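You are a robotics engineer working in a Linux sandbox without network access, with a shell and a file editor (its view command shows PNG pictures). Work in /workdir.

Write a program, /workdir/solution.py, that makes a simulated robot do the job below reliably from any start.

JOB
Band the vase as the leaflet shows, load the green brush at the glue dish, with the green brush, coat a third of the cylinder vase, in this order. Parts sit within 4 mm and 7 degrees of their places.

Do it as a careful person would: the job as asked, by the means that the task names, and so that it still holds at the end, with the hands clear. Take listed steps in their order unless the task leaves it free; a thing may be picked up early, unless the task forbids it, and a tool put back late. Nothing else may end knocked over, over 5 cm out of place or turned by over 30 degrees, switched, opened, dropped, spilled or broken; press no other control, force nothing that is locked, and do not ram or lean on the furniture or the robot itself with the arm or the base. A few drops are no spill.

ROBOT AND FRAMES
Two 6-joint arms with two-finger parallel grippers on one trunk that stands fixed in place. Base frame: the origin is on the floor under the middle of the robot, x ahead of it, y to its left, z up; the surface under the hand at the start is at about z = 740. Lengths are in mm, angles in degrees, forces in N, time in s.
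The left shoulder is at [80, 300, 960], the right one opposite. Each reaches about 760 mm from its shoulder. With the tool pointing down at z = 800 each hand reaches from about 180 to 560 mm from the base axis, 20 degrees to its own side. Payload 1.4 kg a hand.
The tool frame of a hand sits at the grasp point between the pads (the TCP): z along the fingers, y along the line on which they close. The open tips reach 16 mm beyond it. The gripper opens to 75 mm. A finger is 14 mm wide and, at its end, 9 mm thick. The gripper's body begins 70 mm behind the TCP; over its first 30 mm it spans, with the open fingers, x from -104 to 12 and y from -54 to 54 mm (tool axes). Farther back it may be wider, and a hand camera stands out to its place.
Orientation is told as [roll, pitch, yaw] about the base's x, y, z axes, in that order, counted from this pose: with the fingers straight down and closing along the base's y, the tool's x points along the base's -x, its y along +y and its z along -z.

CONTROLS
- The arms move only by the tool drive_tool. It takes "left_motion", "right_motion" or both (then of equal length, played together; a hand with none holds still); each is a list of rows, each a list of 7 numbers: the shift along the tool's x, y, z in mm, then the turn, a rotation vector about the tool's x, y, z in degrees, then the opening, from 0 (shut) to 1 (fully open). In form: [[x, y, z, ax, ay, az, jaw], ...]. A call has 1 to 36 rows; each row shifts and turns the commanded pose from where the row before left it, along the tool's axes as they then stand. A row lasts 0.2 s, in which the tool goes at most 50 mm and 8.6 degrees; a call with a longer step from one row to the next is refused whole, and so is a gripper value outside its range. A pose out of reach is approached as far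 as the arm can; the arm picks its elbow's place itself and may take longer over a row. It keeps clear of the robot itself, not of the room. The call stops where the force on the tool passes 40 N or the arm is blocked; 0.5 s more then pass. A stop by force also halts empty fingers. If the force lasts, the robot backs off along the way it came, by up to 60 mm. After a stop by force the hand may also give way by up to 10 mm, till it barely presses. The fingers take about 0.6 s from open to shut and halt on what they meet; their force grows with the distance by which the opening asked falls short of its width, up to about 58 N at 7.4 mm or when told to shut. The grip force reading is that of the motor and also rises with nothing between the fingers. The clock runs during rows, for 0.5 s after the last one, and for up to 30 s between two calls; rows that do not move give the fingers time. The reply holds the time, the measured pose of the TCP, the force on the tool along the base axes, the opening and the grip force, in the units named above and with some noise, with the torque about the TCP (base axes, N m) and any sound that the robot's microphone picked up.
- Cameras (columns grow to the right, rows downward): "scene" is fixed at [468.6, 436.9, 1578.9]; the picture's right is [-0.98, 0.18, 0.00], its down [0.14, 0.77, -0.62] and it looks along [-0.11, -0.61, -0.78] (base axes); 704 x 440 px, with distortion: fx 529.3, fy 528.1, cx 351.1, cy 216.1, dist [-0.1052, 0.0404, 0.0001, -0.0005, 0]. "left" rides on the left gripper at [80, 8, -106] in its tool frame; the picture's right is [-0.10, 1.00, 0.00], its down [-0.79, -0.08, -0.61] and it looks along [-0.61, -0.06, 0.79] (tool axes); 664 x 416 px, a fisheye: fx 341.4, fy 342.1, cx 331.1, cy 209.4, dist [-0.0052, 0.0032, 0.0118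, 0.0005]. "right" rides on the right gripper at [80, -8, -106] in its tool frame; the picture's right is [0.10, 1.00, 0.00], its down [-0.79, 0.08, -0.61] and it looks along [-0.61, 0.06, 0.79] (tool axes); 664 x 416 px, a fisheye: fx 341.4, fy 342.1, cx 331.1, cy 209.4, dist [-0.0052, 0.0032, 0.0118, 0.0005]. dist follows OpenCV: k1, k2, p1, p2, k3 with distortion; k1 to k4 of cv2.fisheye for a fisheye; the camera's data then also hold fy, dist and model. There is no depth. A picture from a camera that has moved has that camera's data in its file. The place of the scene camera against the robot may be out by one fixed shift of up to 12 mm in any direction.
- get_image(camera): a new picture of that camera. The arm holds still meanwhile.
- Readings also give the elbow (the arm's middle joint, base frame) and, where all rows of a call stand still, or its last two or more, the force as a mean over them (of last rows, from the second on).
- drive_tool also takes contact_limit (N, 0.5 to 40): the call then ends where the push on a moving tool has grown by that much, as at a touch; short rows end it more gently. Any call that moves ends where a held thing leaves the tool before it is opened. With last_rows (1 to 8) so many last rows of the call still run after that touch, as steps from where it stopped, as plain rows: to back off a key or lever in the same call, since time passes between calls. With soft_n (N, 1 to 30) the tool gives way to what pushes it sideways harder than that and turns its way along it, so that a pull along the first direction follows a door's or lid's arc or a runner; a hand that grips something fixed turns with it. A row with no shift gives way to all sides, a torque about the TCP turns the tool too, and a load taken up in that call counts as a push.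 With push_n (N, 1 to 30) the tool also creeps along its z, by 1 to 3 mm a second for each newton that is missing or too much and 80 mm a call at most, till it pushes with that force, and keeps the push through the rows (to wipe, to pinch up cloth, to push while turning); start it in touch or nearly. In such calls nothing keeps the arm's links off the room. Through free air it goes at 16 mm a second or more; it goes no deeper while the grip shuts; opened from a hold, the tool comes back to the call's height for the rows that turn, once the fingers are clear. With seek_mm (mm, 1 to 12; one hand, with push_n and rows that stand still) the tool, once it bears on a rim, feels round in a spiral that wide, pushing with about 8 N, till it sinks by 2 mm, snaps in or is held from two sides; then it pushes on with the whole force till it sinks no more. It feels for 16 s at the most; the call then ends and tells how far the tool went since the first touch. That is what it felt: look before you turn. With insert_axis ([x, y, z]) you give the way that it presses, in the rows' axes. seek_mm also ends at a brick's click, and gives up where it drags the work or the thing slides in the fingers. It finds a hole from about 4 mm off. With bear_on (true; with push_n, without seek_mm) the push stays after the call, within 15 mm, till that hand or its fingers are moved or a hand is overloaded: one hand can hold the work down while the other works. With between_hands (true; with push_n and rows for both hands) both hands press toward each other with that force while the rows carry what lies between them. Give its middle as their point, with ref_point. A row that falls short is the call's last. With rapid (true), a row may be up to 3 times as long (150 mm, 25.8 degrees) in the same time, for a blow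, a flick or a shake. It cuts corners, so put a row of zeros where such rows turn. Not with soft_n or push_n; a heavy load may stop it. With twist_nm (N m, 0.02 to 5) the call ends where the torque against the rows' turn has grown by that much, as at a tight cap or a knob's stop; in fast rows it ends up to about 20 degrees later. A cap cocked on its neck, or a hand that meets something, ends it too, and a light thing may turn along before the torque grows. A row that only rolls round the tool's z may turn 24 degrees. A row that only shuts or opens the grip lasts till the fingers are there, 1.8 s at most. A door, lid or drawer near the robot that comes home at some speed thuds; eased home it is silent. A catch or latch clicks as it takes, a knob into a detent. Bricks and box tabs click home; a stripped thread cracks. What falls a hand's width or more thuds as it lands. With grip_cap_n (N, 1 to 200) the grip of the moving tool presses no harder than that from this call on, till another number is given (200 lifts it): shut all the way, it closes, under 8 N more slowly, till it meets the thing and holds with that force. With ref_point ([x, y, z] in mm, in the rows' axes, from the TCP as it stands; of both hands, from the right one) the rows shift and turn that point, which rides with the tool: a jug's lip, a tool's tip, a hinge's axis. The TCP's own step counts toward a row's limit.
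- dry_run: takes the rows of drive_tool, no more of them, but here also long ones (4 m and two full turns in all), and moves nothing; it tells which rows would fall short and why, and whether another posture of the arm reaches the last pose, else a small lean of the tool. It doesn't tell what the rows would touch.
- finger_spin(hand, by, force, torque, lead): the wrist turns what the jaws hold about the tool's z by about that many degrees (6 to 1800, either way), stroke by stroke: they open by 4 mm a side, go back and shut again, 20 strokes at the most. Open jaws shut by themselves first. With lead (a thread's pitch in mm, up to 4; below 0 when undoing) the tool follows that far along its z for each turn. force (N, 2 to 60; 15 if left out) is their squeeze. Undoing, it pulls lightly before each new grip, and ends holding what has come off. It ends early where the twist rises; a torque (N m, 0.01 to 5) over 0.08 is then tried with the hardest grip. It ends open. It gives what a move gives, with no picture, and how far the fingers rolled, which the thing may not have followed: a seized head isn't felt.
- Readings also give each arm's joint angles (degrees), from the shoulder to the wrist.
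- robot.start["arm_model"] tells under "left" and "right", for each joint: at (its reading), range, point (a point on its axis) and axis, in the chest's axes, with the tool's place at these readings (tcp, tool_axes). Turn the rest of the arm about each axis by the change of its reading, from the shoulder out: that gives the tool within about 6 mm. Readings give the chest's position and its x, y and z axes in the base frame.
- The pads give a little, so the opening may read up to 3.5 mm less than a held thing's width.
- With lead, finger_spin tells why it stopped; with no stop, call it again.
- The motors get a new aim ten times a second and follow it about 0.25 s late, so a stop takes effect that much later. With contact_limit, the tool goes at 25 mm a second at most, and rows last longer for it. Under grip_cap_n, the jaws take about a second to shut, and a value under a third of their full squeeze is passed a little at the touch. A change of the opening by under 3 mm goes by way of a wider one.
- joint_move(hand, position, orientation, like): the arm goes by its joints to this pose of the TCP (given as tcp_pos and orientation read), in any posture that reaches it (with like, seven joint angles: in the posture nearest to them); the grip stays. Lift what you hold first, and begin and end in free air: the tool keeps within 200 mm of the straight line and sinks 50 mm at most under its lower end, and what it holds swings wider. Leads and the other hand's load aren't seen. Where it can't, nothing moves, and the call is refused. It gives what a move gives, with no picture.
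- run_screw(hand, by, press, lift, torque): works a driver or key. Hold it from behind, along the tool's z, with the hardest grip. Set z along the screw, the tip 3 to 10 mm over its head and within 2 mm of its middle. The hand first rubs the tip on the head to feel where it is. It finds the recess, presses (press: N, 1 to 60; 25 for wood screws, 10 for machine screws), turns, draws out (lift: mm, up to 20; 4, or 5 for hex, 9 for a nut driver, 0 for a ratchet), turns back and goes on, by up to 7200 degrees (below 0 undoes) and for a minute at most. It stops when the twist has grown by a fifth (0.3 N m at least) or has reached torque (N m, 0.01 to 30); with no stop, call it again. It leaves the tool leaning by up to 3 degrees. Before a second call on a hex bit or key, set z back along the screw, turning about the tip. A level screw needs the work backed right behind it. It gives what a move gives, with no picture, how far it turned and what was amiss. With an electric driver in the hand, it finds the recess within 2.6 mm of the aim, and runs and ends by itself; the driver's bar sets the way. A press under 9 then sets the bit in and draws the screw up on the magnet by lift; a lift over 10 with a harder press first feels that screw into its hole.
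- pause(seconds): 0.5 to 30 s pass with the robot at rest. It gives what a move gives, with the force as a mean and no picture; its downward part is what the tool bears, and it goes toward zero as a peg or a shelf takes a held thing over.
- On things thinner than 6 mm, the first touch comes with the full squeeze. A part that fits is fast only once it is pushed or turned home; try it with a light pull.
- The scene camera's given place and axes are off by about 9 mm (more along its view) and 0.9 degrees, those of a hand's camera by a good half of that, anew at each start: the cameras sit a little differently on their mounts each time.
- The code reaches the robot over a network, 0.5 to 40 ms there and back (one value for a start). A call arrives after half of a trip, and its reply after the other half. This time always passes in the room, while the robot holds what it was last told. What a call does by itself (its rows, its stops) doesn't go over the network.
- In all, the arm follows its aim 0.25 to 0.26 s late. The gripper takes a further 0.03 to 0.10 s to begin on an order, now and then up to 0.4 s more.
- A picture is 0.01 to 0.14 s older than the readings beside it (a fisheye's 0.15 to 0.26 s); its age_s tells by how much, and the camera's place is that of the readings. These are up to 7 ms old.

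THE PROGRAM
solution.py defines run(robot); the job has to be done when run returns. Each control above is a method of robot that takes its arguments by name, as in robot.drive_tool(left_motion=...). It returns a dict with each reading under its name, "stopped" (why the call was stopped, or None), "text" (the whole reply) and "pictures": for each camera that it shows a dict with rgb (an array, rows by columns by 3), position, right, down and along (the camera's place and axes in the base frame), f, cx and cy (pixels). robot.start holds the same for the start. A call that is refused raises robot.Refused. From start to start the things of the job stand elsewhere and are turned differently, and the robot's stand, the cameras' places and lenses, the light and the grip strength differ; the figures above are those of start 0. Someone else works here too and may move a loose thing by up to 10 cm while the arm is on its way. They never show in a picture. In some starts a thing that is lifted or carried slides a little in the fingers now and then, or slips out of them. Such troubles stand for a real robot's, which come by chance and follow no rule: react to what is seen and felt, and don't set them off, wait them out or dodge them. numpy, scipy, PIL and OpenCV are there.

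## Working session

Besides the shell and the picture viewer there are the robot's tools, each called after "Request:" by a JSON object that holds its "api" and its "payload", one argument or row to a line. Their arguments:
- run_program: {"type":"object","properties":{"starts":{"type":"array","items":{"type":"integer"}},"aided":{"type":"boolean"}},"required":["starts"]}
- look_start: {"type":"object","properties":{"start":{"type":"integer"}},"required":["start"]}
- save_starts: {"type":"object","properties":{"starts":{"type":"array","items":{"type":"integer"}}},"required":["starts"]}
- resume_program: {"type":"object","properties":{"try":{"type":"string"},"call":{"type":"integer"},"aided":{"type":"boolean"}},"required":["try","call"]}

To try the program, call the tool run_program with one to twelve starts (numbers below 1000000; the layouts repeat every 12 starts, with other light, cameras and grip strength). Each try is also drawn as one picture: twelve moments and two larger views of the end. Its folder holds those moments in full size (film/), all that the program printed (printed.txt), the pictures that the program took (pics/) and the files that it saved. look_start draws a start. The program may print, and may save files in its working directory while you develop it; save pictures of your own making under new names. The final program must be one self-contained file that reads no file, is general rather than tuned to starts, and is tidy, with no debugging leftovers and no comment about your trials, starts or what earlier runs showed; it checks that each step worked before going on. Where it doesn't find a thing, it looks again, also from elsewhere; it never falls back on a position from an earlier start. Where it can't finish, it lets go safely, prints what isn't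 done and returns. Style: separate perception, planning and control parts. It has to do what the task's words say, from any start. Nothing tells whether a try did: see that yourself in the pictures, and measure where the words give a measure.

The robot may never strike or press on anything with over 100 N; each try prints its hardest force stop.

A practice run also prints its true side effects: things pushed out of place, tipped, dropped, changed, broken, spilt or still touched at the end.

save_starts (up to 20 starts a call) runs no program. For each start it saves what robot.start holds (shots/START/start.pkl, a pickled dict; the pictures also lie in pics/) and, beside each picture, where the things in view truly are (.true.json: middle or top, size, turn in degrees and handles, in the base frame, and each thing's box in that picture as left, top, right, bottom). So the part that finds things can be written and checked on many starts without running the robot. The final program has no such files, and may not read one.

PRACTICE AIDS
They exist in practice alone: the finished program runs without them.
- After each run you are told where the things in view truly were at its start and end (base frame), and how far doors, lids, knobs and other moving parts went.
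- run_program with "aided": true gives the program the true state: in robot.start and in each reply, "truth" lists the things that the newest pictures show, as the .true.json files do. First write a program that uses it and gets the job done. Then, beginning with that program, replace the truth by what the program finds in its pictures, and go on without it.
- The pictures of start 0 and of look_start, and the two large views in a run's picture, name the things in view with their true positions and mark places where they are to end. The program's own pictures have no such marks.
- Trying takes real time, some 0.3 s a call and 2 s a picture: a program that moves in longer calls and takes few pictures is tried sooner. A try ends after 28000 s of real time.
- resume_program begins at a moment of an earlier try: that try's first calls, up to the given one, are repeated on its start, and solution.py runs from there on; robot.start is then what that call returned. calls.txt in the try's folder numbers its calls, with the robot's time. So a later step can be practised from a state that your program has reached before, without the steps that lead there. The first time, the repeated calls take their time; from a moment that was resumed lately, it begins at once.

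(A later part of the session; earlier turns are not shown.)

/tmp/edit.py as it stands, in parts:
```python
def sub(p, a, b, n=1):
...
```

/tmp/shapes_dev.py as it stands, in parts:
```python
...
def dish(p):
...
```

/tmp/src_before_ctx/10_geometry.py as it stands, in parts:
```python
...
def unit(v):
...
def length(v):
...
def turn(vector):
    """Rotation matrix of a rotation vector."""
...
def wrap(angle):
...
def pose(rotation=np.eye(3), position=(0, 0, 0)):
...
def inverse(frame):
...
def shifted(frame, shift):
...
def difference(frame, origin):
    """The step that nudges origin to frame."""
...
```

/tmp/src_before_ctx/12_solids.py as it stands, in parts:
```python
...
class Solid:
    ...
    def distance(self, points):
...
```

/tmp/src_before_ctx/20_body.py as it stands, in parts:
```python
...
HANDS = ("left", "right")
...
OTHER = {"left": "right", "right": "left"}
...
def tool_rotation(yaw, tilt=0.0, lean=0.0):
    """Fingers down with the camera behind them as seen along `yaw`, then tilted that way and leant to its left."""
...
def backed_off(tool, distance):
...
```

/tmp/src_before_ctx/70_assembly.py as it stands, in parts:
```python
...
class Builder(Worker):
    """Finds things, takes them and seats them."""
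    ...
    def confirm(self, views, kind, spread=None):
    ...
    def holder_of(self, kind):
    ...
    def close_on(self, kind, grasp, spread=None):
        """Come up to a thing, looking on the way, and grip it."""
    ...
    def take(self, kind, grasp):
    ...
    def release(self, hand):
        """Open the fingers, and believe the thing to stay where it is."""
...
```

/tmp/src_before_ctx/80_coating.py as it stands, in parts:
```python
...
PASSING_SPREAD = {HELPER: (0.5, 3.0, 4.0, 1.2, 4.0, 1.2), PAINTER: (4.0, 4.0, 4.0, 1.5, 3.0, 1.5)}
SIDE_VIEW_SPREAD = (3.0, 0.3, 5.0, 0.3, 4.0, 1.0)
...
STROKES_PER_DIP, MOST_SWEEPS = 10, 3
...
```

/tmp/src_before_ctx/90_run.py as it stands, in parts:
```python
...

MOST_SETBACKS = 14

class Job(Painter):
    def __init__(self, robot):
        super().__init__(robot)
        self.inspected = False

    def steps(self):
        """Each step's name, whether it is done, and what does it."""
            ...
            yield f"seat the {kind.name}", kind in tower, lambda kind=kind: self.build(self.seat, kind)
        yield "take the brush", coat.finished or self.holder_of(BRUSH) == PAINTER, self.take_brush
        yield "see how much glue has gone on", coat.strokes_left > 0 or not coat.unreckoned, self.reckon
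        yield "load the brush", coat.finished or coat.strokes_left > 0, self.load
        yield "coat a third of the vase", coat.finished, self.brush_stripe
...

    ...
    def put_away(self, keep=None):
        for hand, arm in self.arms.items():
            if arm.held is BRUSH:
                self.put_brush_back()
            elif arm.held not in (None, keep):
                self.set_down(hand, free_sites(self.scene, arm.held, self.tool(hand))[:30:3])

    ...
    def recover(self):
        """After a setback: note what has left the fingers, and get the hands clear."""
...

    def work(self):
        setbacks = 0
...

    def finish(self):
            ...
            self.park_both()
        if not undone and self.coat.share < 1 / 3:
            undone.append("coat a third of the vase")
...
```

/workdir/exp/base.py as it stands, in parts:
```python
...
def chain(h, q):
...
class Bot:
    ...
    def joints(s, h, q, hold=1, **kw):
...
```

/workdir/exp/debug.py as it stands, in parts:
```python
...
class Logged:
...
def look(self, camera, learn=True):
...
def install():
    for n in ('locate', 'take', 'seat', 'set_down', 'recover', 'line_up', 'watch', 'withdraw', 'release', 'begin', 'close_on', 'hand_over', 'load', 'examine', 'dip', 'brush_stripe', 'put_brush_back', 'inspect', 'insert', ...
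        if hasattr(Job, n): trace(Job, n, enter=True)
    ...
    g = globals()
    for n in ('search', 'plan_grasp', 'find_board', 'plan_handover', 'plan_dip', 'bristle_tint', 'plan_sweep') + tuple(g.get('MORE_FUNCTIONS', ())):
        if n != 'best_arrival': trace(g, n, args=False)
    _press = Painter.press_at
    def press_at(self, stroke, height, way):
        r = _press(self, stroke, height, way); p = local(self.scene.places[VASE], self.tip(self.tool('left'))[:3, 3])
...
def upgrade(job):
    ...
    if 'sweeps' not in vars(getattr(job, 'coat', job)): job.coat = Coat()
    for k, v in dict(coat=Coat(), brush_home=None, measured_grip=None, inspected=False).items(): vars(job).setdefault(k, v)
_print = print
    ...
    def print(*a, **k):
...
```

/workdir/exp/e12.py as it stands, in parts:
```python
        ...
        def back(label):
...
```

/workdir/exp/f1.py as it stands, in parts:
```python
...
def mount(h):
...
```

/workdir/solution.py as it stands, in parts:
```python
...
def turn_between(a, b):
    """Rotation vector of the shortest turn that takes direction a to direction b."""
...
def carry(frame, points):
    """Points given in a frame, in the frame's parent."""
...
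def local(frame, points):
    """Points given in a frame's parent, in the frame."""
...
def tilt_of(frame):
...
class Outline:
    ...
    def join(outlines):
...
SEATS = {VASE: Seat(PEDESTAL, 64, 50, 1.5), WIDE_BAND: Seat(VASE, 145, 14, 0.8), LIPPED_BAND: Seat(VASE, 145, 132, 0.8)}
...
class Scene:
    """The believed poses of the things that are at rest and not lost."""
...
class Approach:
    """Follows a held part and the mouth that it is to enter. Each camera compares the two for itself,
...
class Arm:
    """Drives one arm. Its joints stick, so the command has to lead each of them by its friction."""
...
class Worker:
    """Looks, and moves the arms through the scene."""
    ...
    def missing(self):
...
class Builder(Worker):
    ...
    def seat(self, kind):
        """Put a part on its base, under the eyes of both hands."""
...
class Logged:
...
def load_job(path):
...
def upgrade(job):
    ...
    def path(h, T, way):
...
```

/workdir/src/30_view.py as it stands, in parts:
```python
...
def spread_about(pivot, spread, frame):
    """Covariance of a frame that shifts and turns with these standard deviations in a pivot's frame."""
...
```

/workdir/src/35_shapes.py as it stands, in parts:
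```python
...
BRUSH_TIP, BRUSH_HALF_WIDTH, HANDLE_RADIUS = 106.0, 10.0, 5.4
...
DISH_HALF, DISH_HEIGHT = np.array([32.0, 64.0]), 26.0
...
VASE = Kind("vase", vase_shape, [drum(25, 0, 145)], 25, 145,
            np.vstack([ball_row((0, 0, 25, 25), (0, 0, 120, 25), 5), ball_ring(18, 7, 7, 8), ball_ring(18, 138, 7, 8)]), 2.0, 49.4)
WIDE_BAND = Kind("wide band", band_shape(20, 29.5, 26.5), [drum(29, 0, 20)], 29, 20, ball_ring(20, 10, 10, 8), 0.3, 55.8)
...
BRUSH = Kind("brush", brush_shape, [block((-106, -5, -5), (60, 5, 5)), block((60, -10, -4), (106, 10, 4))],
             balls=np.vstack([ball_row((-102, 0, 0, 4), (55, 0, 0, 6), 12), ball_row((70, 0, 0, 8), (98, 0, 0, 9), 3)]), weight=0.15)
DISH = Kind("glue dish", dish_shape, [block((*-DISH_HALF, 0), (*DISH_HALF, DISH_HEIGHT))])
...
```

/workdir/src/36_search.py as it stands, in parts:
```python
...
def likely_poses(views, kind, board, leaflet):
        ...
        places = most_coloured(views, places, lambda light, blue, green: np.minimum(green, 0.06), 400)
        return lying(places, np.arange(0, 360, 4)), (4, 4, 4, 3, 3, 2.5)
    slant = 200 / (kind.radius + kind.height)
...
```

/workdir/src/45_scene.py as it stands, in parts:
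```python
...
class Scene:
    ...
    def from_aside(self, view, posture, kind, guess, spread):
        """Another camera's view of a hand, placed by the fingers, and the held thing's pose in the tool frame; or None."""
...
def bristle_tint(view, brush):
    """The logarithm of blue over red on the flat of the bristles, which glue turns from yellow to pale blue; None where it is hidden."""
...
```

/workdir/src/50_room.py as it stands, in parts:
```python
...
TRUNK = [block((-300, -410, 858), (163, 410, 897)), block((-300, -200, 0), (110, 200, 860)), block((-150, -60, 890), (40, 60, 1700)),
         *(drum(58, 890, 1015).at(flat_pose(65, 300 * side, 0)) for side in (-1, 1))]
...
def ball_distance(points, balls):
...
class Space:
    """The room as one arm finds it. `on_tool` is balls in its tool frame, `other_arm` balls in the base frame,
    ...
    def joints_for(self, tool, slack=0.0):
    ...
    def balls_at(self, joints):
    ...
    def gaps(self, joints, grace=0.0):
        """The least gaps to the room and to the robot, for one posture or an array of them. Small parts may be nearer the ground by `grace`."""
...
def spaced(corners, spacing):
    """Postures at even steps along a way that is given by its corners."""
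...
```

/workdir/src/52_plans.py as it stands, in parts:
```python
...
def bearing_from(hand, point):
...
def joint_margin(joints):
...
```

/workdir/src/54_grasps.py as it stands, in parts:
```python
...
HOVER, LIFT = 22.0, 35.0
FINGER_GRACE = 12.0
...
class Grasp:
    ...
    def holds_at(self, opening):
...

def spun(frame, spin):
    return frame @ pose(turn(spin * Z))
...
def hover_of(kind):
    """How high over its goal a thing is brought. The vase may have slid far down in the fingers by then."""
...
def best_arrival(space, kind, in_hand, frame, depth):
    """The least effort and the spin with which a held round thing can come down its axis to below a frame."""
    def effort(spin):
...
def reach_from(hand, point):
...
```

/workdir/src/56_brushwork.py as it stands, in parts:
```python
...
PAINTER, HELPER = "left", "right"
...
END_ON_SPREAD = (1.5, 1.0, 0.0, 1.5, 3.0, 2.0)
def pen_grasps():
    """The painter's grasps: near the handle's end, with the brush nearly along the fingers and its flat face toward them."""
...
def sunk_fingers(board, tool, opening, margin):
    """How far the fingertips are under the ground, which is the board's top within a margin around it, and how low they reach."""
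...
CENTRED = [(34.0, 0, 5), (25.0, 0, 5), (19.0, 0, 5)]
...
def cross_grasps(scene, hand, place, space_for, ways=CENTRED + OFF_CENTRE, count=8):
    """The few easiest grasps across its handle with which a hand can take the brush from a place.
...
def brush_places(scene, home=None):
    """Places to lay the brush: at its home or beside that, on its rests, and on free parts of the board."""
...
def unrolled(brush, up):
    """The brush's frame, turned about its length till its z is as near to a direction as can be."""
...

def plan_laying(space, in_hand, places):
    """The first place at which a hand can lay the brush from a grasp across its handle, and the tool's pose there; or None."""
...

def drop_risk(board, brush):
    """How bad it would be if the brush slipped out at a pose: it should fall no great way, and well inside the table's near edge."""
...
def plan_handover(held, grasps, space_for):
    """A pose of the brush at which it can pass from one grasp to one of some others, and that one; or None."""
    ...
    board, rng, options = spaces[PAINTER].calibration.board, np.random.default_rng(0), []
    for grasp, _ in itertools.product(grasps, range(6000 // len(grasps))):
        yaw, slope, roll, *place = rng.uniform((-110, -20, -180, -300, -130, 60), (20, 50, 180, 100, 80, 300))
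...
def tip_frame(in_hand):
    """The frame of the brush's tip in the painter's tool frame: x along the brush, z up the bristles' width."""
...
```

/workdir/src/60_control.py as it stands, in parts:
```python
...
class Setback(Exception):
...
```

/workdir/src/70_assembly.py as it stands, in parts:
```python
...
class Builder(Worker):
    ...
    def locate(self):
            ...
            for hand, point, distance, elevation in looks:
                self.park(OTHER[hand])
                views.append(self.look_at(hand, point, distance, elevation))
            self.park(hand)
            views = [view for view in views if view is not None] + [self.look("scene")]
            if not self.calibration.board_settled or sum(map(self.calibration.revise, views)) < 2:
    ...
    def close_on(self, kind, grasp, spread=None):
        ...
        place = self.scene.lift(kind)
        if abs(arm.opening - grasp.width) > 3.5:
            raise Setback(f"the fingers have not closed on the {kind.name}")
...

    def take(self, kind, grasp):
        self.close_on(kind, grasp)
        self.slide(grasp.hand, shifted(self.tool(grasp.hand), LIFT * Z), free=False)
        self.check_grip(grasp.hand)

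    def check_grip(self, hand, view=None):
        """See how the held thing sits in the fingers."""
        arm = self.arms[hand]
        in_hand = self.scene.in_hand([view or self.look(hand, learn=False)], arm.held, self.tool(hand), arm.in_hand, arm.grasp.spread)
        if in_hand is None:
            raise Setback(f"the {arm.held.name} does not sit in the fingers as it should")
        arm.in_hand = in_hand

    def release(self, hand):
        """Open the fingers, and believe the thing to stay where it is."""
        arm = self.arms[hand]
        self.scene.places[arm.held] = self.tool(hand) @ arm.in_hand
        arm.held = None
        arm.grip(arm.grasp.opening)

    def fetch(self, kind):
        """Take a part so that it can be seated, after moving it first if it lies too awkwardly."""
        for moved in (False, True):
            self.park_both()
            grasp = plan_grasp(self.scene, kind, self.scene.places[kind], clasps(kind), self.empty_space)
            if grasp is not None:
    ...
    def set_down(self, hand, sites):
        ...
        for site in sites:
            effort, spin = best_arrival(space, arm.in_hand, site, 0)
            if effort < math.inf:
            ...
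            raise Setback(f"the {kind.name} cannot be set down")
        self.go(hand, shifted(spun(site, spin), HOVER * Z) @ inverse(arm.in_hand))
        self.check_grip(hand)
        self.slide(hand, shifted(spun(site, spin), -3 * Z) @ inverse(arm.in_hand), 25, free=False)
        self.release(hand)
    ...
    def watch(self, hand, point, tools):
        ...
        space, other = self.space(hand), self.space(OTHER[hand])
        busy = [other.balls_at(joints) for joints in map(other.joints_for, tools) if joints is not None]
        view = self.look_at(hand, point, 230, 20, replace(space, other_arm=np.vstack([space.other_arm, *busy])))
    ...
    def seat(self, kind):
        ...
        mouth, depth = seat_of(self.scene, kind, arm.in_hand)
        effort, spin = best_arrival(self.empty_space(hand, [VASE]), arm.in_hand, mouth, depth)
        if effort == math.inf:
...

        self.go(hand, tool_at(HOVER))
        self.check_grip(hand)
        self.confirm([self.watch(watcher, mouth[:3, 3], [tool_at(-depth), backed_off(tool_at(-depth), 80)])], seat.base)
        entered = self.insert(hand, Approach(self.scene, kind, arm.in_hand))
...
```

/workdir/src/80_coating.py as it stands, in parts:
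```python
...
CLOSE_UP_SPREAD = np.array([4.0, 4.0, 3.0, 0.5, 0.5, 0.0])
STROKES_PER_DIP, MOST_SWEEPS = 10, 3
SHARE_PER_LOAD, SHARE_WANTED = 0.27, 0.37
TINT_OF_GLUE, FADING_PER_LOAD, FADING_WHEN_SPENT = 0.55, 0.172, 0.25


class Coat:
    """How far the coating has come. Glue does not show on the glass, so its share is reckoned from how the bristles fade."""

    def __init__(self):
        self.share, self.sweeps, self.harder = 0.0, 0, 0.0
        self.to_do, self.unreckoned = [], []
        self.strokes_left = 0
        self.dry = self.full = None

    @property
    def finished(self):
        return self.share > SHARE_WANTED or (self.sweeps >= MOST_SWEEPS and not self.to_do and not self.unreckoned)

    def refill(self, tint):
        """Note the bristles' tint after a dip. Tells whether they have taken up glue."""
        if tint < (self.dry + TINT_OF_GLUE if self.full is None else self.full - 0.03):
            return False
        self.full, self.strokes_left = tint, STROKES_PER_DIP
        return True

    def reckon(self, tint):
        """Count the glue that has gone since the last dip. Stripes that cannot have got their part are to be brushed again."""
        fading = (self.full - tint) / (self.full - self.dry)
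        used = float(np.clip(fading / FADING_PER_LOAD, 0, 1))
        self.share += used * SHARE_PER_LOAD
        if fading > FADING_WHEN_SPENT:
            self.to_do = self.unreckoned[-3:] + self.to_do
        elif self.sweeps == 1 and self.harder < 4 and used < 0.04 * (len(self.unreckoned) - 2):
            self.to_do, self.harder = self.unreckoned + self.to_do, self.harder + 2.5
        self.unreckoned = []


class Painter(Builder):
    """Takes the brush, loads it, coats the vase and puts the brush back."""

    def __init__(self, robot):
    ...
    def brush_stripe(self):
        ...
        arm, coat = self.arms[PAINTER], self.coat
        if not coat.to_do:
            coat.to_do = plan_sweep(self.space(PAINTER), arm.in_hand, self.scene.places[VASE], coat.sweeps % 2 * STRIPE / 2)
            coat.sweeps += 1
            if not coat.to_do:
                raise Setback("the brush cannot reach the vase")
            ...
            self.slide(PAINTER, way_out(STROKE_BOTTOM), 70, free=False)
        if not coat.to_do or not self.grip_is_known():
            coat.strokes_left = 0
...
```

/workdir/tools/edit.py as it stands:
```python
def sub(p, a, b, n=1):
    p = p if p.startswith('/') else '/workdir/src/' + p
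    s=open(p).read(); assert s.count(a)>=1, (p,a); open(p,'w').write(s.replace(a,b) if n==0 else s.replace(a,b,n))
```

```bash
cd /workdir; cp -r src /tmp/src_ctx2; cat > /tmp/e5.py <<'EOF'
exec(open('/workdir/tools/edit.py').read())
def between(p, a, b, new):
    p = '/workdir/src/' + p; s = open(p).read(); i = s.index(a); j = s.index(b, i) if b else len(s)
    open(p, 'w').write(s[:i] + new + s[j:])

# ---- planning
sub('54_grasps.py', '''def spun(frame, spin):''', '''def slip_between(before, after):
    """How far a held thing has slid through the fingers, and by what angle it has turned in them."""
    return np.array([length((after @ inverse(before))[:3, 3]), length(difference(after, before)[3:])])


def spun(frame, spin):''')
between('56_brushwork.py', 'def plan_laying', 'def drop_risk', '''def laying_pose(in_hand, place):
    """The tool's pose that holds the brush along a place, with the fingers leaning to neither side."""
    return unrolled(place, Z) @ inverse(unrolled(in_hand, -Z - X))


def plan_laying(space, in_hand, opening, places):
    """The brush's pose from which a hand can let it go onto the first of some places; or None.

    Where the hand has no room to hold it flat, its bristles touch down first."""
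    tip = pose(position=BRUSH_TIP * X)
    for slope, place in itertools.product((0, 20, 28), places):
        brush = unrolled(place, Z) @ tip @ pose(turn(slope * Y), slope / 3 * Z) @ inverse(tip)
        rise = max(sunk_fingers(space.calibration.board, laying_pose(in_hand, brush), opening, 4)[0] - 1.5, 0)
        tool = laying_pose(in_hand, shifted(brush, rise * Z))
        if rise < 6 and space.effort([tool, backed_off(tool, 60), shifted(tool, LIFT * Z)], grace=FINGER_GRACE) < math.inf:
            return shifted(brush, rise * Z)
    return None


''')
sub('56_brushwork.py', "for grasp, _ in itertools.product(grasps, range(6000 // len(grasps))):", "for grasp in itertools.islice(itertools.cycle(grasps), 6000):")
sub('36_search.py', "(4, 4, 4, 3, 3, 2.5)", "(4, 4, 4, 5, 5, 2.5)")

# ---- assembly
sub('70_assembly.py', "if abs(arm.opening - grasp.width) > 3.5:", "if not grasp.holds_at(arm.opening):")
between('70_assembly.py', '    def take(self, kind, grasp):', '    def release(', '''    def take(self, kind, grasp):
        """Grip a thing and lift it. A part that slides far through the fingers is let down again."""
        hand, arm = grasp.hand, self.arms[grasp.hand]
        self.close_on(kind, grasp)
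        gripped, place = arm.in_hand, self.tool(hand) @ arm.in_hand
        self.slide(hand, shifted(self.tool(hand), LIFT * Z), free=False)
        self.check_grip(hand)
        if kind.radius and slip_between(gripped, arm.in_hand)[0] > 15:
            self.slide(hand, shifted(place, -2 * Z) @ inverse(arm.in_hand), 25, free=False)
            self.release(hand)
            self.withdraw(hand, grasp.stand_off)
            raise Setback(f"the {kind.name} has slid through the fingers")

    def check_grip(self, hand, view=None, must_see=True):
        """Feel that a thing is still held, and see how it sits in the fingers."""
        arm = self.arms[hand]
        if not arm.grasp.holds_at(arm.opening):
            raise Setback(f"the {arm.held.name} has slipped out of the fingers")
        in_hand = self.scene.in_hand([view or self.look(hand, learn=False)], arm.held, self.tool(hand), arm.in_hand, arm.grasp.spread)
        if in_hand is not None:
            arm.in_hand = in_hand
        elif must_see:
            raise Setback(f"the {arm.held.name} does not sit in the fingers as it should")

''')
sub('70_assembly.py', "best_arrival(space, arm.in_hand, site, 0)", "best_arrival(space, kind, arm.in_hand, site, 0)")
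sub('70_assembly.py', '''        self.go(hand, shifted(spun(site, spin), HOVER * Z) @ inverse(arm.in_hand))
        self.check_grip(hand)
''', '''        self.park(OTHER[hand])
        self.go(hand, shifted(spun(site, spin), hover_of(kind) * Z) @ inverse(arm.in_hand))
        self.check_grip(hand, must_see=False)
''')
sub('70_assembly.py', "busy = [other.balls_at(joints) for joints", "busy = [other.balls_at(joints) + (0, 0, 0, 10) for joints")
sub('70_assembly.py', "best_arrival(self.empty_space(hand, [VASE]), arm.in_hand, mouth, depth)", "best_arrival(self.empty_space(hand, [VASE]), kind, arm.in_hand, mouth, depth)")
sub('70_assembly.py', '''        self.go(hand, tool_at(HOVER))
        self.check_grip(hand)
''', '''        planned = arm.in_hand
        self.park(watcher)
        self.go(hand, tool_at(hover_of(kind)))
        self.check_grip(hand)
        if np.any(slip_between(planned, arm.in_hand) > (8, 6)):
            raise Setback(f"the {kind.name} has shifted in the fingers")
''')

# ---- coating
between('80_coating.py', 'STROKES_PER_DIP, MOST_SWEEPS', '    def press_at', '''STROKES_PER_DIP, MOST_SWEEPS = 10, 3
SHARE_PER_LOAD, SHARE_WANTED, MOST_USED_PER_STROKE = 0.27, 0.37, 0.13
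TINT_OF_GLUE, FADING_PER_LOAD, FADING_WHEN_SPENT = 0.55, 0.172, 0.25


class Coat:
    """How far the coating has come. Glue does not show on the glass, so its share is reckoned from how the bristles fade."""

    def __init__(self):
        self.share, self.sweeps, self.harder = 0.0, 0, 0.0
        self.to_do, self.unreckoned = [], []
        self.strokes_left = 0
        self.dry = self.full = self.spent = None

    @property
    def finished(self):
        return self.share > SHARE_WANTED or (self.sweeps >= MOST_SWEEPS and not self.to_do and not self.unreckoned)

    def refill(self, tint):
        """Note the bristles' tint after a dip. Tells whether they have taken up glue."""
        if tint < (self.dry + TINT_OF_GLUE if self.spent is None else (self.spent + self.full) / 2 - 0.03):
            return False
        self.full, self.strokes_left = tint, STROKES_PER_DIP
        return True

    def reckon(self, tint):
        """Count the glue that has gone since the last dip. Stripes that cannot have got their part are to be brushed again."""
        fading = (self.full - tint) / (self.full - self.dry)
        used = float(np.clip(fading / FADING_PER_LOAD, 0, min(MOST_USED_PER_STROKE * len(self.unreckoned), 1)))
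        self.share += used * SHARE_PER_LOAD
        if fading > FADING_WHEN_SPENT:
            self.to_do = self.unreckoned[-3:] + self.to_do
        elif self.sweeps == 1 and self.harder < 4 and used < 0.04 * (len(self.unreckoned) - 2):
            self.to_do, self.harder = self.unreckoned + self.to_do, self.harder + 2.5
        self.spent, self.unreckoned = tint, []


class Painter(Builder):
    """Takes the brush, loads it, coats the vase and puts the brush back."""

    def __init__(self, robot):
        super().__init__(robot)
        self.coat, self.dip_depth = Coat(), 0.0
        self.brush_home = self.showing = self.examined_opening = None

    def ready_to_paint(self):
        return self.holder_of(BRUSH) == PAINTER and self.arms[PAINTER].grasp.for_painting

    def pick_up_brush(self):
        """Take the brush across its handle, if possible so that the helper can pass it on."""
        self.park_both()
        middle = self.scene.places[BRUSH][:3, 3]
        view = self.look_at(min(HANDS, key=lambda hand: reach_from(hand, middle)), middle, 250, 60)
        self.confirm([view or self.look("scene")], BRUSH)
        place = self.scene.places[BRUSH]
        self.brush_home = place if self.brush_home is None else self.brush_home
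        grasps = cross_grasps(self.scene, HELPER, place, self.empty_space)
        passable = (grasp for grasp in grasps if plan_handover(grasp, pen_grasps(), self.empty_space))
        grasp = next(itertools.chain(passable, grasps), None) or next(iter(cross_grasps(self.scene, PAINTER, place, self.empty_space)), None)
        if grasp is None:
            raise Setback("no hand can take the brush")
        self.park(OTHER[grasp.hand])
        self.take(BRUSH, grasp)

    def lay_brush(self, places):
        hand = self.holder_of(BRUSH)
        arm = self.arms[hand]
        brush = plan_laying(self.empty_space(hand, opening=arm.grasp.opening), arm.in_hand, arm.grasp.opening, places)
        if brush is None:
            raise Setback("there is no place for the brush")
        self.park(OTHER[hand])
        self.go(hand, laying_pose(arm.in_hand, shifted(brush, LIFT * Z)))
        self.check_grip(hand, self.look(hand), must_see=False)
        self.slide(hand, laying_pose(arm.in_hand, shifted(brush, -1 * Z)), 30, free=False)
        self.release(hand)
        self.withdraw(hand, 70)
        self.confirm([self.look(hand)], BRUSH)

    def hand_over(self, giver, grasps):
        """Pass the brush to the other hand, which takes it in one of these grasps. Tells whether there was a way to do so."""
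        arm = self.arms[giver]
        plan = plan_handover(replace(arm.grasp, in_hand=arm.in_hand), grasps, self.empty_space)
        if plan is None:
            return False
        frame, grasp = plan
        self.park(grasp.hand)
        self.go(giver, frame @ inverse(arm.in_hand))
        self.check_grip(giver)
        self.scene.places[BRUSH] = self.tool(giver) @ arm.in_hand
        self.close_on(BRUSH, grasp, spread_about(self.tool(giver), PASSING_SPREAD[giver], self.scene.places[BRUSH]))
        arm.held = None
        arm.grip(arm.grasp.opening)
        self.withdraw(giver, arm.grasp.stand_off + 15)
        self.park(giver)
        self.check_grip(grasp.hand)
        return True

    def take_brush(self):
        """Bring the brush into the painter's grasp, by way of the helper's."""
        self.examined_opening, self.coat.strokes_left = None, 0
        if self.holder_of(BRUSH) is None:
            self.pick_up_brush()
        if self.holder_of(BRUSH) != HELPER or not self.hand_over(HELPER, pen_grasps()):
            self.lay_brush(brush_places(self.scene))
            raise Setback("the brush had to be laid down to be taken in another way")

    def put_brush_back(self):
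        """Lay the brush where it was first found, or else as near to there as can be."""
        places = brush_places(self.scene, self.brush_home)
        if self.ready_to_paint() and len(self.arms[PAINTER].shunned) < 5:
            for place in places[:7]:
                if self.hand_over(PAINTER, cross_grasps(self.scene, HELPER, place, self.empty_space, CENTRED, 3)):
                    break
        self.lay_brush(places)

    def tip(self, tool):
        return tool @ tip_frame(self.arms[PAINTER].in_hand)

    def grip_is_known(self):
        """Whether the brush sticks out as far as it was seen to. Its own hand's camera cannot tell, but its tapered handle does."""
        return self.examined_opening is not None and abs(self.arms[PAINTER].opening - self.examined_opening) < 1

    def examine(self):
        """Show the brush to the helper's camera, which sees from the side how it sits in the fingers. Gives the bristles' tint.

        Tints are compared, so the same view is used again for as long as it serves."""
        arm = self.arms[PAINTER]
        self.park(HELPER)
        showing, self.showing = self.showing or plan_showing(self.space(PAINTER), self.space(HELPER), arm.in_hand), None
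        if showing is None:
            raise Setback("the brush cannot be shown to the other hand")
        self.go(PAINTER, showing[0] @ inverse(tip_frame(arm.in_hand)))
        self.check_grip(PAINTER)
        if not self.try_go(HELPER, showing[1:]):
            raise Setback(f"there is no clear way for the {HELPER} hand")
        seen = self.scene.from_aside(self.look(HELPER), arm.posture, BRUSH, arm.in_hand, SIDE_VIEW_SPREAD)
        tint = None if seen is None else bristle_tint(seen[0], self.tool(PAINTER) @ seen[1])
        if tint is None:
            raise Setback("the bristles are not to be seen")
        arm.in_hand, self.showing, self.examined_opening = seen[1], showing, arm.opening
        self.coat.dry = tint if self.coat.dry is None else self.coat.dry
        self.park(HELPER)
        self.check_grip(PAINTER)
        return tint

    def reckon(self):
        self.coat.reckon(self.examine())

    def load(self):
        """Dip the brush, and see that it has taken up glue. It goes deeper next time if it has not."""
        self.dip()
        if not self.coat.refill(self.examine()):
            self.dip_depth = min(self.dip_depth + 3, 6)
            raise Setback("the brush has not taken up glue")

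    def dip(self):
        """Lower the bristles to the floor of the dish. They go less deep next time if they have pushed it along."""
        arm = self.arms[PAINTER]
        tip = plan_dip(self.space(PAINTER), arm.in_hand, self.scene.places[DISH])
        if tip is None:
            raise Setback("the brush cannot reach into the dish")

        def tool_at(height):
            return shifted(self.scene.places[DISH] @ tip, height * Z) @ inverse(tip_frame(arm.in_hand))

        self.go(PAINTER, tool_at(ABOVE_DISH))
        view = self.look(PAINTER)
        self.confirm([view], DISH)
        self.check_grip(PAINTER, view)
        before = self.scene.places[DISH]
        self.slide(PAINTER, [tool_at(DISH_HEIGHT + 8), tool_at(-self.dip_depth)], 40, free=False)
        arm.wait(5)
        self.slide(PAINTER, tool_at(ABOVE_DISH), 50, free=False)
        if not self.scene.confirm([self.look(PAINTER)], DISH) or length(difference(self.scene.places[DISH], before)[:2]) > 3:
            self.dip_depth = max(self.dip_depth - 2, -4)

''')
between('80_coating.py', '''        if not coat.to_do or not self.grip_is_known():''', None, '''        if not coat.to_do:
            coat.strokes_left = 0

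''')

# ---- run
sub('90_run.py', "MOST_SETBACKS = 14", "MOST_SETBACKS = 25")
sub('90_run.py', "        self.inspected = False\n\n    def steps", "        self.inspected, self.setbacks = False, 0\n\n    def steps")
sub('90_run.py', '''coat.finished or self.holder_of(BRUSH) == PAINTER, self.take_brush''', '''coat.finished or self.ready_to_paint(), self.take_brush''')
sub('90_run.py', '''        yield "load the brush",''', '''        yield "see how the brush sits in the fingers", coat.finished or self.grip_is_known(), self.examine
        yield "load the brush",''')
sub('90_run.py', '''        for hand, arm in self.arms.items():
            with contextlib.suppress(Setback):
                arm.wait()
            if arm.held is not None and abs(arm.opening - arm.grasp.width) > 4.5:''', '''        for hand, arm in self.arms.items():
            arm.shunned.append(arm.goal)
            with contextlib.suppress(Setback):
                arm.wait()
            if arm.held is not None and not arm.grasp.holds_at(arm.opening):''')
between('90_run.py', '    def work(self):', '        if not undone and', '''    def attempt(self, name, action):
        """Do a step and tell whether it has worked."""
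        try:
            action()
        except Setback as setback:
            print(f"Setback in '{name}': {setback}.")
            self.setbacks += 1
            self.recover()
            return False
        return True

    def work(self):
        """Do the first step that is not done, again and again. After three setbacks in a row, what is held is taken afresh."""
        while self.setbacks < MOST_SETBACKS:
            name, action = next(((name, action) for name, done, action in self.steps() if not done), (None, None))
            if action is None:
                break
            if not self.attempt(name, action):
                if len(self.arms[PAINTER].shunned) % 3 == 0:
                    self.attempt("free the hands", self.put_away)
            elif action != self.locate:
                for arm in self.arms.values():
                    arm.shunned.clear()
        self.finish()

    def finish(self):
        """Let go of what is still held, get the hands clear and say how the job stands."""
        undone = [name for name, done, _ in self.steps() if not done]
        for name, action in (("free the hands", self.put_away), ("get the hands clear", self.park_both)):
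            if not any(self.attempt(name, action) for _ in range(6)):
                undone.append(name)
''')

# ---- debug harness
D = '/workdir/exp/debug.py'
sub(D, "'take_brush', 'move')", "'take_brush', 'move', 'pick_up_brush', 'lay_brush', 'put_away')")
sub(D, "'bristle_tint', 'plan_sweep')", "'bristle_tint', 'plan_sweep', 'plan_showing', 'plan_laying', 'cross_grasps', 'slip_between')")
sub(D, '''dict(coat=Coat(), brush_home=None, measured_grip=None, inspected=False).items(): vars(job).setdefault(k, v)''', '''dict(coat=Coat(), brush_home=None, showing=None, examined_opening=None, dip_depth=0.0, setbacks=0, inspected=False).items(): vars(job).setdefault(k, v)
    vars(job.coat).setdefault('spent', None)
    for a in job.arms.values():
        vars(a).setdefault('goal', a.joints); vars(a).setdefault('shunned', [])
        g = a.grasp
        if g is not None and 'widths' not in vars(g):
            g.for_painting = g.hand == 'left' and g.opening == 40
            g.widths = (3.5, 11.0) if g.for_painting else (6.0, 14.0) if a.held is BRUSH else (g.width - 3.5, g.width + 3.5)
            if g.for_painting: g.spread = END_ON_SPREAD''')
EOF
python /tmp/e5.py && tools/mk.sh "MOST_SETBACKS=8" && python tools/smoke.py 2>&1 | tail -3; ls runs/033_start6[0-9]/state_*.pkl runs/033_start7*/state_*.pkl | awk -F/ '{a[$2]=a[$2]" "substr($3,7,length($3)-10)} END{for(k in a) print k, a[k]}' | sort
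```

```text
Stop

sim time 0.0 calls 2 pics 0 cpu 2
033_start60  102 14 3 39 53 61 69 80 91
033_start61  14 155 184 227 255 275 280 285 290 296 3 302 308 314 320 325 331 338 350 355 360 365 370 375 381 387 393 399 405 410 42 420 430 435 440 445 450 456 462 468 474 480 485 491 516 522 525 527 84
033_start62  14 29 3 49 58 67 76 85
033_start63  14 165 219 3 46 90
033_start64  15 165 215 268 283 298 3 308 310 312 69
033_start65  14 175 188 196 204 226 239 28 3 37 52
033_start66  100 124 139 14 144 149 154 164 169 174 180 185 191 196 202 207 213 219 224 234 239 245 251 256 266 272 278 283 289 295 3 300 311 316 321 327 332 342 348 354 359 365 370 376 382 387 394 399 410 416 42 421 426 431 437 442 448 454 459 480 485 488 490 492 494 73
033_start67  114 141 156 163 168 173 179 183 188 192 198 202 208 215 220 224 23 3 52 83
033_start68  105 131 14 155 172 177 183 194 199 204 209 214 220 226 231 237 242 247 253 264 269 274 280 285 29 291 297 3 303 308 314 320 332 338 344 350 361 366 371 377 383 389 395 401 406 411 421 426 431 441 446 451 456 462 467 477 483 489 495 501 507 513 518 539 544 55 92
033_start69  109 136 14 161 178 183 188 198 203 208 218 224 230 235 239 248 250 252 3 40 47 55 93
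033_start70  129 14 154 169 174 179 185 191 197 203 208 213 219 223 228 233 253 258 263 273 277 286 288 290 292 3 30 59 92
033_start71  3
```

```bash
cd /workdir; cat > tools/dry.py <<'EOF'
"""Kinematic dry run of the whole job with perfect perception. dry.py STATE [seed]"""
import sys, os, glob; os.chdir('/tmp')
exec(open('/workdir/solution.py').read()); R=type('R',(),dict(count=0,t=0,truth={}))()
class Dummy: pass
CALLS=[0]; NOTES=[]
def follow(self, path, speed=210.0, free=True): self.goal = self.joints = path[-1].copy(); self.side = np.zeros(6); CALLS[0] += 1
Arm.follow = follow
Arm.wait = lambda s, rows=2: None
def grip(s, opening): s.jaw = opening; s.opening = opening if opening else float(np.mean(s.grasp.widths))
Arm.grip = grip
def wiggle(s, j, a): s.joints = s.joints.copy(); s.joints[j] = a
Arm.wiggle = wiggle
def ts(s, a): s.joints = s.joints.copy(); s.joints[1] += a
Arm.turn_shoulder = ts
Worker.look = lambda s, camera, learn=True: Dummy()
Scene.confirm = lambda s, v, k, spread=None: True
Scene.in_hand = lambda s, v, k, tool, guess, spread: guess
Scene.from_aside = lambda s, v, p, k, guess, spread: (v, guess)
def check_seat(s, v, k, *a): s.places[k] = s.places[SEATS[k].base] @ pose(position=SEATS[k].rest * Z); s.seated.add(k); return True
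Scene.check_seat = check_seat
def measure(s, views, tool, doubt):
    part = tool @ s.seen['left'][0]; base = s.scene.places[s.seat.base]
    return carry(base, s.seat.mouth * Z) - part[:3, 3], turn_between(part[:3, 2], base[:3, 2])
Approach.measure = measure
GLUE=[0.0]; JOB=[None]
def bristle_tint(view, brush): return -0.9 + (0 if JOB[0].coat.dry is None else 0.87 * (1 - 0.172 * 0.085 * len(JOB[0].coat.unreckoned)) * GLUE[0])
_dip = Painter.dip
def dip(s): _dip(s); GLUE[0] = 1
Painter.dip = dip
def note(*a): NOTES.append(' '.join(map(brief, a)))
def wrap_(owner, name, f):
    g = owner[name] if isinstance(owner, dict) else getattr(owner, name)
    def h(*a, **k):
        t = time.process_time(); r = g(*a, **k); f(r, time.process_time() - t, *a); return r
    owner.__setitem__(name, h) if isinstance(owner, dict) else setattr(owner, name, h)
G = globals()
wrap_(Builder, 'take', lambda r, t, s, k, g: note('take', k.name[:4], g.hand[0], f't{180 - tilt_of(g.in_hand):.0f} o{g.opening:.0f} d{g.dislike:.0f}'))
wrap_(Builder, 'set_down', lambda r, t, s, *a: note('set'))
wrap_(Builder, 'watch', lambda r, t, s, h, p, *a: note(f'watch d{length((s.tool(h) @ s.calibration.mount[h])[:3,3] - p):.0f}'))
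wrap_(G, 'plan_handover', lambda r, t, *a: note('hand', None if r is None else local(JOB[0].calibration.board, r[0][:3, 3]).round(), f'{t:.0f}s'))
wrap_(G, 'plan_showing', lambda r, t, *a: note('show', None if r is None else local(JOB[0].calibration.board, r[0][:3, 3]).round(), f'{t:.0f}s'))
wrap_(G, 'plan_sweep', lambda r, t, *a: note('sweep', len(r)))
wrap_(G, 'plan_laying', lambda r, t, *a: note('lay', None if r is None else f'{length((r - JOB[0].brush_home)[:2, 3]):.0f} dz{(r - JOB[0].brush_home)[2, 3]:.0f} sl{math.degrees(math.asin(r[2, 0])):.0f}'))
def fresh(path):
    job = load_job(path); upgrade(job); JOB[0] = job; GLUE[0] = 0; NOTES.clear(); CALLS[0] = 0
    job.coat = Coat(); job.setbacks = 0
    for a in job.arms.values(): a.side = np.zeros(6)
    return job
def go(job):
    global print
    t = time.process_time(); keep = dict(job.scene.places)
    def locate():
        for k in job.missing(): job.scene.places[k] = job.scene.traces.get(k, keep.get(k))
    job.locate = locate
    def print(*a): note(*a) if not a[0].startswith(('The vase', 'By the')) else None
    try: job.work()
    except Exception: note(traceback.format_exc())
    print = _print
    return f'{"OK " if job.inspected else "BAD"} sb{job.setbacks} calls{CALLS[0]} cpu{time.process_time() - t:.0f} | ' + ' | '.join(NOTES)
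STATES = {0:'033_start60/state_14',1:'033_start61/state_14',2:'033_start62/state_14',3:'033_start63/state_14',4:'033_start64/state_15',5:'033_start65/state_14',6:'033_start66/state_14',7:'033_start67/state_23',8:'033_start68/state_14',9:'033_start69/state_14',10:'033_start70/state_14'}
if __name__ == '__main__' and len(sys.argv) > 1:
    for k in sys.argv[1:]:
        job = fresh(f'/workdir/runs/{STATES[int(k)]}.pkl')
        print(k, job.missing() and [m.name for m in job.missing()] or '', go(job), flush=True)
EOF
export OMP_NUM_THREADS=1 OPENBLAS_NUM_THREADS=1; (python tools/dry.py 0 1 2 3 4 > /tmp/d0.txt 2>&1 &  python tools/dry.py 5 6 7 8 9 10 > /tmp/d1.txt 2>&1; wait); cat /tmp/d0.txt /tmp/d1.txt; ls -d runs/*start47 runs/*start11 runs/*start23 runs/*start35 runs/*start59 2>/dev/null
```

```text
0  BAD sb14 calls25 cpu92 | take vase r t25 o75 d0 | watch d276 | take wide r t20 o30 d5 | set | take wide r t25 o75 d4 | Setback in 'seat the wide band': there is no clear way for the right hand. | Setback in 'seat the wide band': there is no clear way for the right hand. | Setback in 'seat the wide band': there is no clear way for the right hand. | Setback in 'free the hands': there is no clear way for the right hand. | Setback in 'seat the wide band': there is no clear way for the right hand. | Setback in 'seat the wide band': there is no clear way for the right hand. | Setback in 'free the hands': there is no clear way for the right hand. | Setback in 'seat the wide band': there is no clear way for the right hand. | Setback in 'free the hands': there is no clear way for the right hand. | Setback in 'free the hands': there is no clear way for the right hand. | Setback in 'free the hands': there is no clear way for the right hand. | Setback in 'free the hands': there is no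 clear way for the right hand. | Setback in 'free the hands': there is no clear way for the right hand. | Setback in 'free the hands': there is no clear way for the right hand. | Not done: seat the wide band; seat the lipped band; take the brush; see how the brush sits in the fingers; load the brush; coat a third of the vase; check the banded vase; free the hands.
1  OK  sb0 calls161 cpu57 | take vase r t70 o75 d12 | watch d276 | take wide l t45 o75 d4 | watch d276 | take lipp r t25 o75 d1 | watch d276 | hand [-231.   20.  141.] 4s | take brus r t19 o34 d4 | hand [-231.   20.  141.] 5s | show [-220.   70.  110.] 4s | sweep 21 | hand [72. 29. 82.] 6s | lay 0 dz0 sl1
2  OK  sb2 calls170 cpu64 | take pede r t35 o75 d1 | set | take vase l t45 o75 d4 | watch d276 | take wide r t35 o75 d1 | Setback in 'seat the wide band': the left hand finds no place to watch from. | Setback in 'seat the wide band': the left hand finds no place to watch from. | watch d276 | take lipp r t35 o75 d1 | watch d276 | hand [-267.    8.  101.] 6s | take brus r t7 o34 d8 | hand [-267.    8.  101.] 5s | show [-150.   70.  110.] 3s | sweep 22 | hand [-189.  -12.  139.] 10s | lay 0 dz0 sl1
3  OK  sb0 calls156 cpu63 | take vase r t35 o75 d2 | watch d276 | take wide l t35 o75 d4 | watch d276 | take lipp r t35 o75 d1 | watch d276 | hand [-62.   4. 147.] 6s | take brus r t9 o34 d15 | hand [-62.   4. 147.] 7s | show [-10.  70. 110.] 4s | sweep 19 | hand [-51.  -2. 159.] 9s | lay 0 dz0 sl0
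4  OK  sb1 calls152 cpu73 | take vase r t25 o75 d0 | watch d276 | take wide r t20 o30 d5 | Setback in 'seat the wide band': there is no clear way for the right hand. | watch d333 | take lipp r t15 o75 d11 | watch d276 | hand [-115.  -30.  164.] 6s | take brus r t49 o34 d18 | hand [-115.  -30.  164.] 6s | show [-220.   70.  110.] 3s | sweep 18 | hand [-133.    3.  137.] 3s | lay 0 dz0 sl4
5  OK  sb0 calls176 cpu92 | take pede r t35 o75 d1 | set | take vase r t25 o75 d0 | watch d276 | take wide r t20 o30 d5 | set | take wide r t15 o75 d14 | watch d276 | take lipp r t35 o75 d1 | watch d276 | hand [ 40. -38.  91.] 5s | take brus r t7 o34 d27 | hand [ 40. -38.  91.] 5s | show [-220.   70.  110.] 4s | sweep 20 | hand [ 49.  39. 126.] 7s | lay 0 dz0 sl-1
6  OK  sb3 calls172 cpu60 | take vase r t55 o75 d6 | watch d276 | take wide r t25 o75 d1 | Setback in 'seat the wide band': the left hand finds no place to watch from. | Setback in 'seat the wide band': the left hand finds no place to watch from. | Setback in 'seat the wide band': the left hand finds no place to watch from. | set | take wide r t35 o75 d4 | watch d276 | take lipp r t25 o75 d4 | watch d276 | hand [-194.   51.  125.] 4s | take brus r t19 o34 d4 | hand [-194.   51.  125.] 4s | show [-150.   70.  110.] 4s | sweep 21 | hand [-155.  -20.  149.] 4s | lay 0 dz0 sl1
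7  OK  sb2 calls163 cpu68 | take vase r t35 o75 d2 | watch d276 | take wide r t25 o75 d1 | Setback in 'seat the wide band': the left hand finds no place to watch from. | Setback in 'seat the wide band': the left hand finds no place to watch from. | watch d276 | take lipp r t15 o75 d4 | watch d276 | hand [-185.   56.   69.] 5s | take brus r t18 o34 d13 | hand [-185.   56.   69.] 5s | show [-150.   70.  110.] 3s | sweep 21 | hand [-135.   51.   95.] 11s | lay 0 dz0 sl0
8  OK  sb1 calls170 cpu66 | take pede l t35 o75 d1 | set | take vase r t25 o75 d0 | watch d276 | take wide r t25 o75 d1 | Setback in 'seat the wide band': the left hand finds no place to watch from. | watch d276 | take lipp r t25 o75 d1 | watch d333 | hand [-240.  -34.  111.] 6s | take brus r t23 o34 d20 | hand [-240.  -34.  111.] 6s | show [-220.   70.  110.] 3s | sweep 20 | hand [ 98.  -6. 161.] 10s | lay 0 dz0 sl-5
9  OK  sb5 calls173 cpu66 | take vase r t35 o75 d2 | watch d276 | take wide r t25 o75 d1 | Setback in 'seat the wide band': the left hand finds no place to watch from. | Setback in 'seat the wide band': the left hand finds no place to watch from. | Setback in 'seat the wide band': the left hand finds no place to watch from. | set | take wide r t35 o75 d4 | Setback in 'seat the wide band': the left hand finds no place to watch from. | Setback in 'seat the wide band': the left hand finds no place to watch from. | watch d276 | take lipp r t25 o75 d4 | watch d334 | hand [-173.  -19.  216.] 3s | take brus r t19 o34 d4 | hand [-173.  -19.  216.] 3s | show [-220.   70.  110.] 3s | sweep 20 | hand [ 60. -36. 158.] 7s | lay 0 dz0 sl1
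10  OK  sb1 calls170 cpu50 | take pede l t25 o75 d1 | set | take vase l t45 o75 d4 | watch d276 | take wide r t25 o75 d1 | Setback in 'seat the wide band': the left hand finds no place to watch from. | watch d276 | take lipp r t35 o75 d1 | watch d276 | hand [-231.   20.  141.] 3s | take brus r t30 o34 d21 | hand [-231.   20.  141.] 3s | show [-220.   70.  110.] 4s | sweep 21 | hand [-201.  -28.  108.] 4s | lay 0 dz0 sl-0
runs/021_start47
runs/022_start47
```

```bash
cd /workdir; cat > /tmp/t1.py <<'EOF'
import sys; sys.argv = sys.argv[:1]
exec(open('/workdir/tools/dry.py').read())
_route = Space.route
def route(s, a, b, margin=22.0):
    r = _route(s, a, b, margin)
    if r is None:
        _print('NOROUTE', s.hand, a.round(), b.round(), 'gaps', np.round(s.gaps(a), 1), np.round(s.gaps(b), 1), s.tool_at(a)[:3,3], s.tool_at(b)[:3,3])
        p = spaced(np.array([a, b]), 4); _print(np.round(s.gaps(p)))
        for m in (15, 10, 5): _print(m, _route(s, a, b, m) is not None)
        raise SystemExit
    return r
Space.route = route
for k in (0, 4):
    try: go(fresh(f'/workdir/runs/{STATES[k]}.pkl'))
    except SystemExit: pass
Space.route = _route
def watch(self, hand, point, tools):
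    space, other = self.space(hand), self.space(OTHER[hand])
    busy = np.vstack([space.other_arm] + [other.balls_at(joints) for joints in map(other.joints_for, tools) if joints is not None])
    sp = replace(space, other_arm=busy)
    mount = space.calibration.mount[hand]; aim = mount[:3, :3] @ turn(15 * X) @ Z; ahead = bearing_from(hand, point)
    options = itertools.product(ahead + np.arange(-100, 101, 12.5), range(-30, 70, 8), (1.0, 1.2, 1.45, 1.8))
    options = [(abs(wrap(yaw - ahead)) * 0.6 + abs(67 - tilt - 20) + 60 * (farther - 1), yaw, tilt, farther) for yaw, tilt, farther in options]
    n = 0
    for c, yaw, tilt, farther in sorted(options):
        rotation = tool_rotation(yaw, tilt); eye = point - rotation @ aim * 230 * farther
        joints = space.joints_for(pose(rotation, eye - rotation @ mount[:3, 3]))
        if joints is not None and joint_margin(joints) > 3:
            sight = np.linspace(eye, point + 75 * unit(eye - point), 14)
            _print(f'  c{c:.0f} yaw{yaw-ahead:.0f} el{67-tilt} f{farther}', np.round(sp.gaps(joints)), 'sight', round(ball_distance(sight, busy).min()), round(min(s.distance(sight).min() for s in sp.solids + TRUNK if s.opaque))); n += 1
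            if n > 7: break
    if self.holder_of(WIDE_BAND): raise SystemExit
    return _watch(self, hand, point, tools)
_watch = Builder.watch; Builder.watch = watch
for k in (6, 9):
    _print(k)
    try: go(fresh(f'/workdir/runs/{STATES[k]}.pkl'))
    except SystemExit: pass
EOF
python /tmp/t1.py; grep -h "SHORT\|STOP" runs/033_*/log.txt | cut -c1-260
```

```text
NOROUTE right [ 21.  10. 138.  33. 114.  89.] [  8.   5. 100.  51.  87.  -4.] gaps [25.  67.6] [ 22.  153.3] [ 300.67 -240.82  803.31] [ 412.06 -249.69  986.12]
[[ 25.   9.  -5. -19. -16. -16.  -6.   3.  -5. -14. -21. -26. -10.   6.  22.]
 [ 68.  68.  69.  70.  75.  81.  89.  98. 108. 119. 130. 140. 142. 146. 153.]]
15 True
10 True
5 True
NOROUTE right [ 27.  18. 137.  41. 101. -31.] [ -7.  26. 129.  41.  79.  31.] gaps [35.4 36.8] [22.  50.9] [ 233.88 -278.43  804.76] [ 264.86 -275.14  791.37]
[[ 35.  33.  29.  14.  -1. -13. -21. -21. -14.  -2.  14.  22.]
 [ 37.  41.  32.  26.  21.  18.  17.  19.  23.  29.  39.  51.]]
15 True
10 True
5 True
6
  c3 yaw0 el17 f1.0 [75.  2.] sight 48 46
  c5 yaw0 el25 f1.0 [ 78. -19.] sight 43 48
  c10 yaw-12 el17 f1.0 [75. 16.] sight 48 46
  c10 yaw12 el17 f1.0 [ 75. -16.] sight 42 46
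  c11 yaw0 el9 f1.0 [73. 21.] sight 49 44
  c12 yaw-12 el25 f1.0 [78. -9.] sight 43 48
  c12 yaw12 el25 f1.0 [ 78. -21.] sight 38 48
  c13 yaw0 el33 f1.0 [ 81. -21.] sight 35 51
  c3 yaw0 el17 f1.0 [80. -1.] sight 7 52
  c5 yaw0 el25 f1.0 [ 82. -12.] sight 8 53
  c10 yaw-12 el17 f1.0 [80.  6.] sight 15 52
  c10 yaw12 el17 f1.0 [ 80. -10.] sight 4 52
  c11 yaw0 el9 f1.0 [78. 13.] sight 8 50
  c12 yaw-12 el25 f1.0 [82. -7.] sight 13 53
  c12 yaw12 el25 f1.0 [ 82. -25.] sight 6 53
  c15 yaw0 el17 f1.2 [122.  36.] sight 7 52
9
  c3 yaw0 el17 f1.0 [66. -7.] sight 48 46
  c5 yaw0 el25 f1.0 [ 69. -18.] sight 43 48
  c10 yaw-12 el17 f1.0 [66.  8.] sight 48 46
  c10 yaw12 el17 f1.0 [ 66. -13.] sight 46 46
  c11 yaw0 el9 f1.0 [64. 19.] sight 49 44
  c12 yaw-12 el25 f1.0 [ 69. -18.] sight 43 48
  c12 yaw12 el25 f1.0 [ 69. -24.] sight 38 48
  c13 yaw0 el33 f1.0 [ 72. -29.] sight 38 52
  c3 yaw0 el17 f1.0 [ 71. -10.] sight 10 52
  c5 yaw0 el25 f1.0 [ 73. -19.] sight 12 53
  c10 yaw-12 el17 f1.0 [71.  1.] sight 16 52
  c10 yaw12 el17 f1.0 [ 71. -10.] sight 4 52
  c11 yaw0 el9 f1.0 [70.  5.] sight 12 50
  c12 yaw-12 el25 f1.0 [ 73. -10.] sight 12 53
  c12 yaw12 el25 f1.0 [ 73. -31.] sight 6 53
  c15 yaw0 el17 f1.2 [112.  30.] sight 10 52
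  65  161.8     SHORT time_s: 161.8 | right hand out of reach, approached as far as the arm can: row 3 (row 3: the arm would meet the robot's body; short by 7.0 mm and 0.0 degrees) | right joints allow a turn about the tool's z of: [120.0, 0.0] | head pan, til
  76  183.5     SHORT time_s: 183.5 | right hand out of reach, approached as far as the arm can: row 2 (row 2: the arm would meet the robot's body; short by 8.0 mm and 0.0 degrees) | right joints allow a turn about the tool's z of: [120.0, 0.0] | head pan, til
  87  204.6     SHORT time_s: 204.6 | right hand out of reach, approached as far as the arm can: row 2 (row 2: the arm would meet the robot's body; short by 3.0 mm and 0.0 degrees) | right joints allow a turn about the tool's z of: [120.0, 0.0] | head pan, til
  98  225.2     SHORT time_s: 225.2 | right hand out of reach, approached as far as the arm can: row 2 (row 2: the arm would meet the robot's body; short by 9.0 mm and 0.0 degrees) | right joints allow a turn about the tool's z of: [120.0, 0.0] | head pan, til
  38   90.8    SHORT time_s: 90.8 | right hand out of reach, approached as far as the arm can: row 10 (row 10: the arm would meet the other arm; short by 3.0 mm and 0.0 degrees) | right joints allow a turn about the tool's z of: [110.0, 0.0]
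  80  130.3    SHORT time_s: 130.3 | right hand out of reach, approached as far as the arm can: row 9 (row 9: the arm would meet the other arm; short by 3.0 mm and 0.0 degrees) | right joints allow a turn about the tool's z of: [100.0, 0.0]
 279  526.6     STOP stopped in row 1 (right hand): the force on the tool passed its limit at 40 N (the readings are from after the stop); the commanded pose is now the measured one
  25   71.8    STOP stopped in row 12 (right hand): the held thing left the tool; the commanded pose is now the measured one
 173  275.2    STOP stopped in row 25 (right hand): the arm was blocked; the commanded pose is now the measured one
  89  190.6   SHORT time_s: 190.6 | right hand out of reach, approached as far as the arm can: row 11 (row 11: the arm would meet the other arm; short by 5.0 mm and 0.0 degrees) | right joints allow a turn about the tool's z of: [110.0, 0.0]
 236  500.4    STOP stopped in row 9 (left hand): the held thing left the tool; the commanded pose is now the measured one
 274  612.4   STOP stopped in row 9 (left hand): the held thing left the tool; the commanded pose is now the measured one
```

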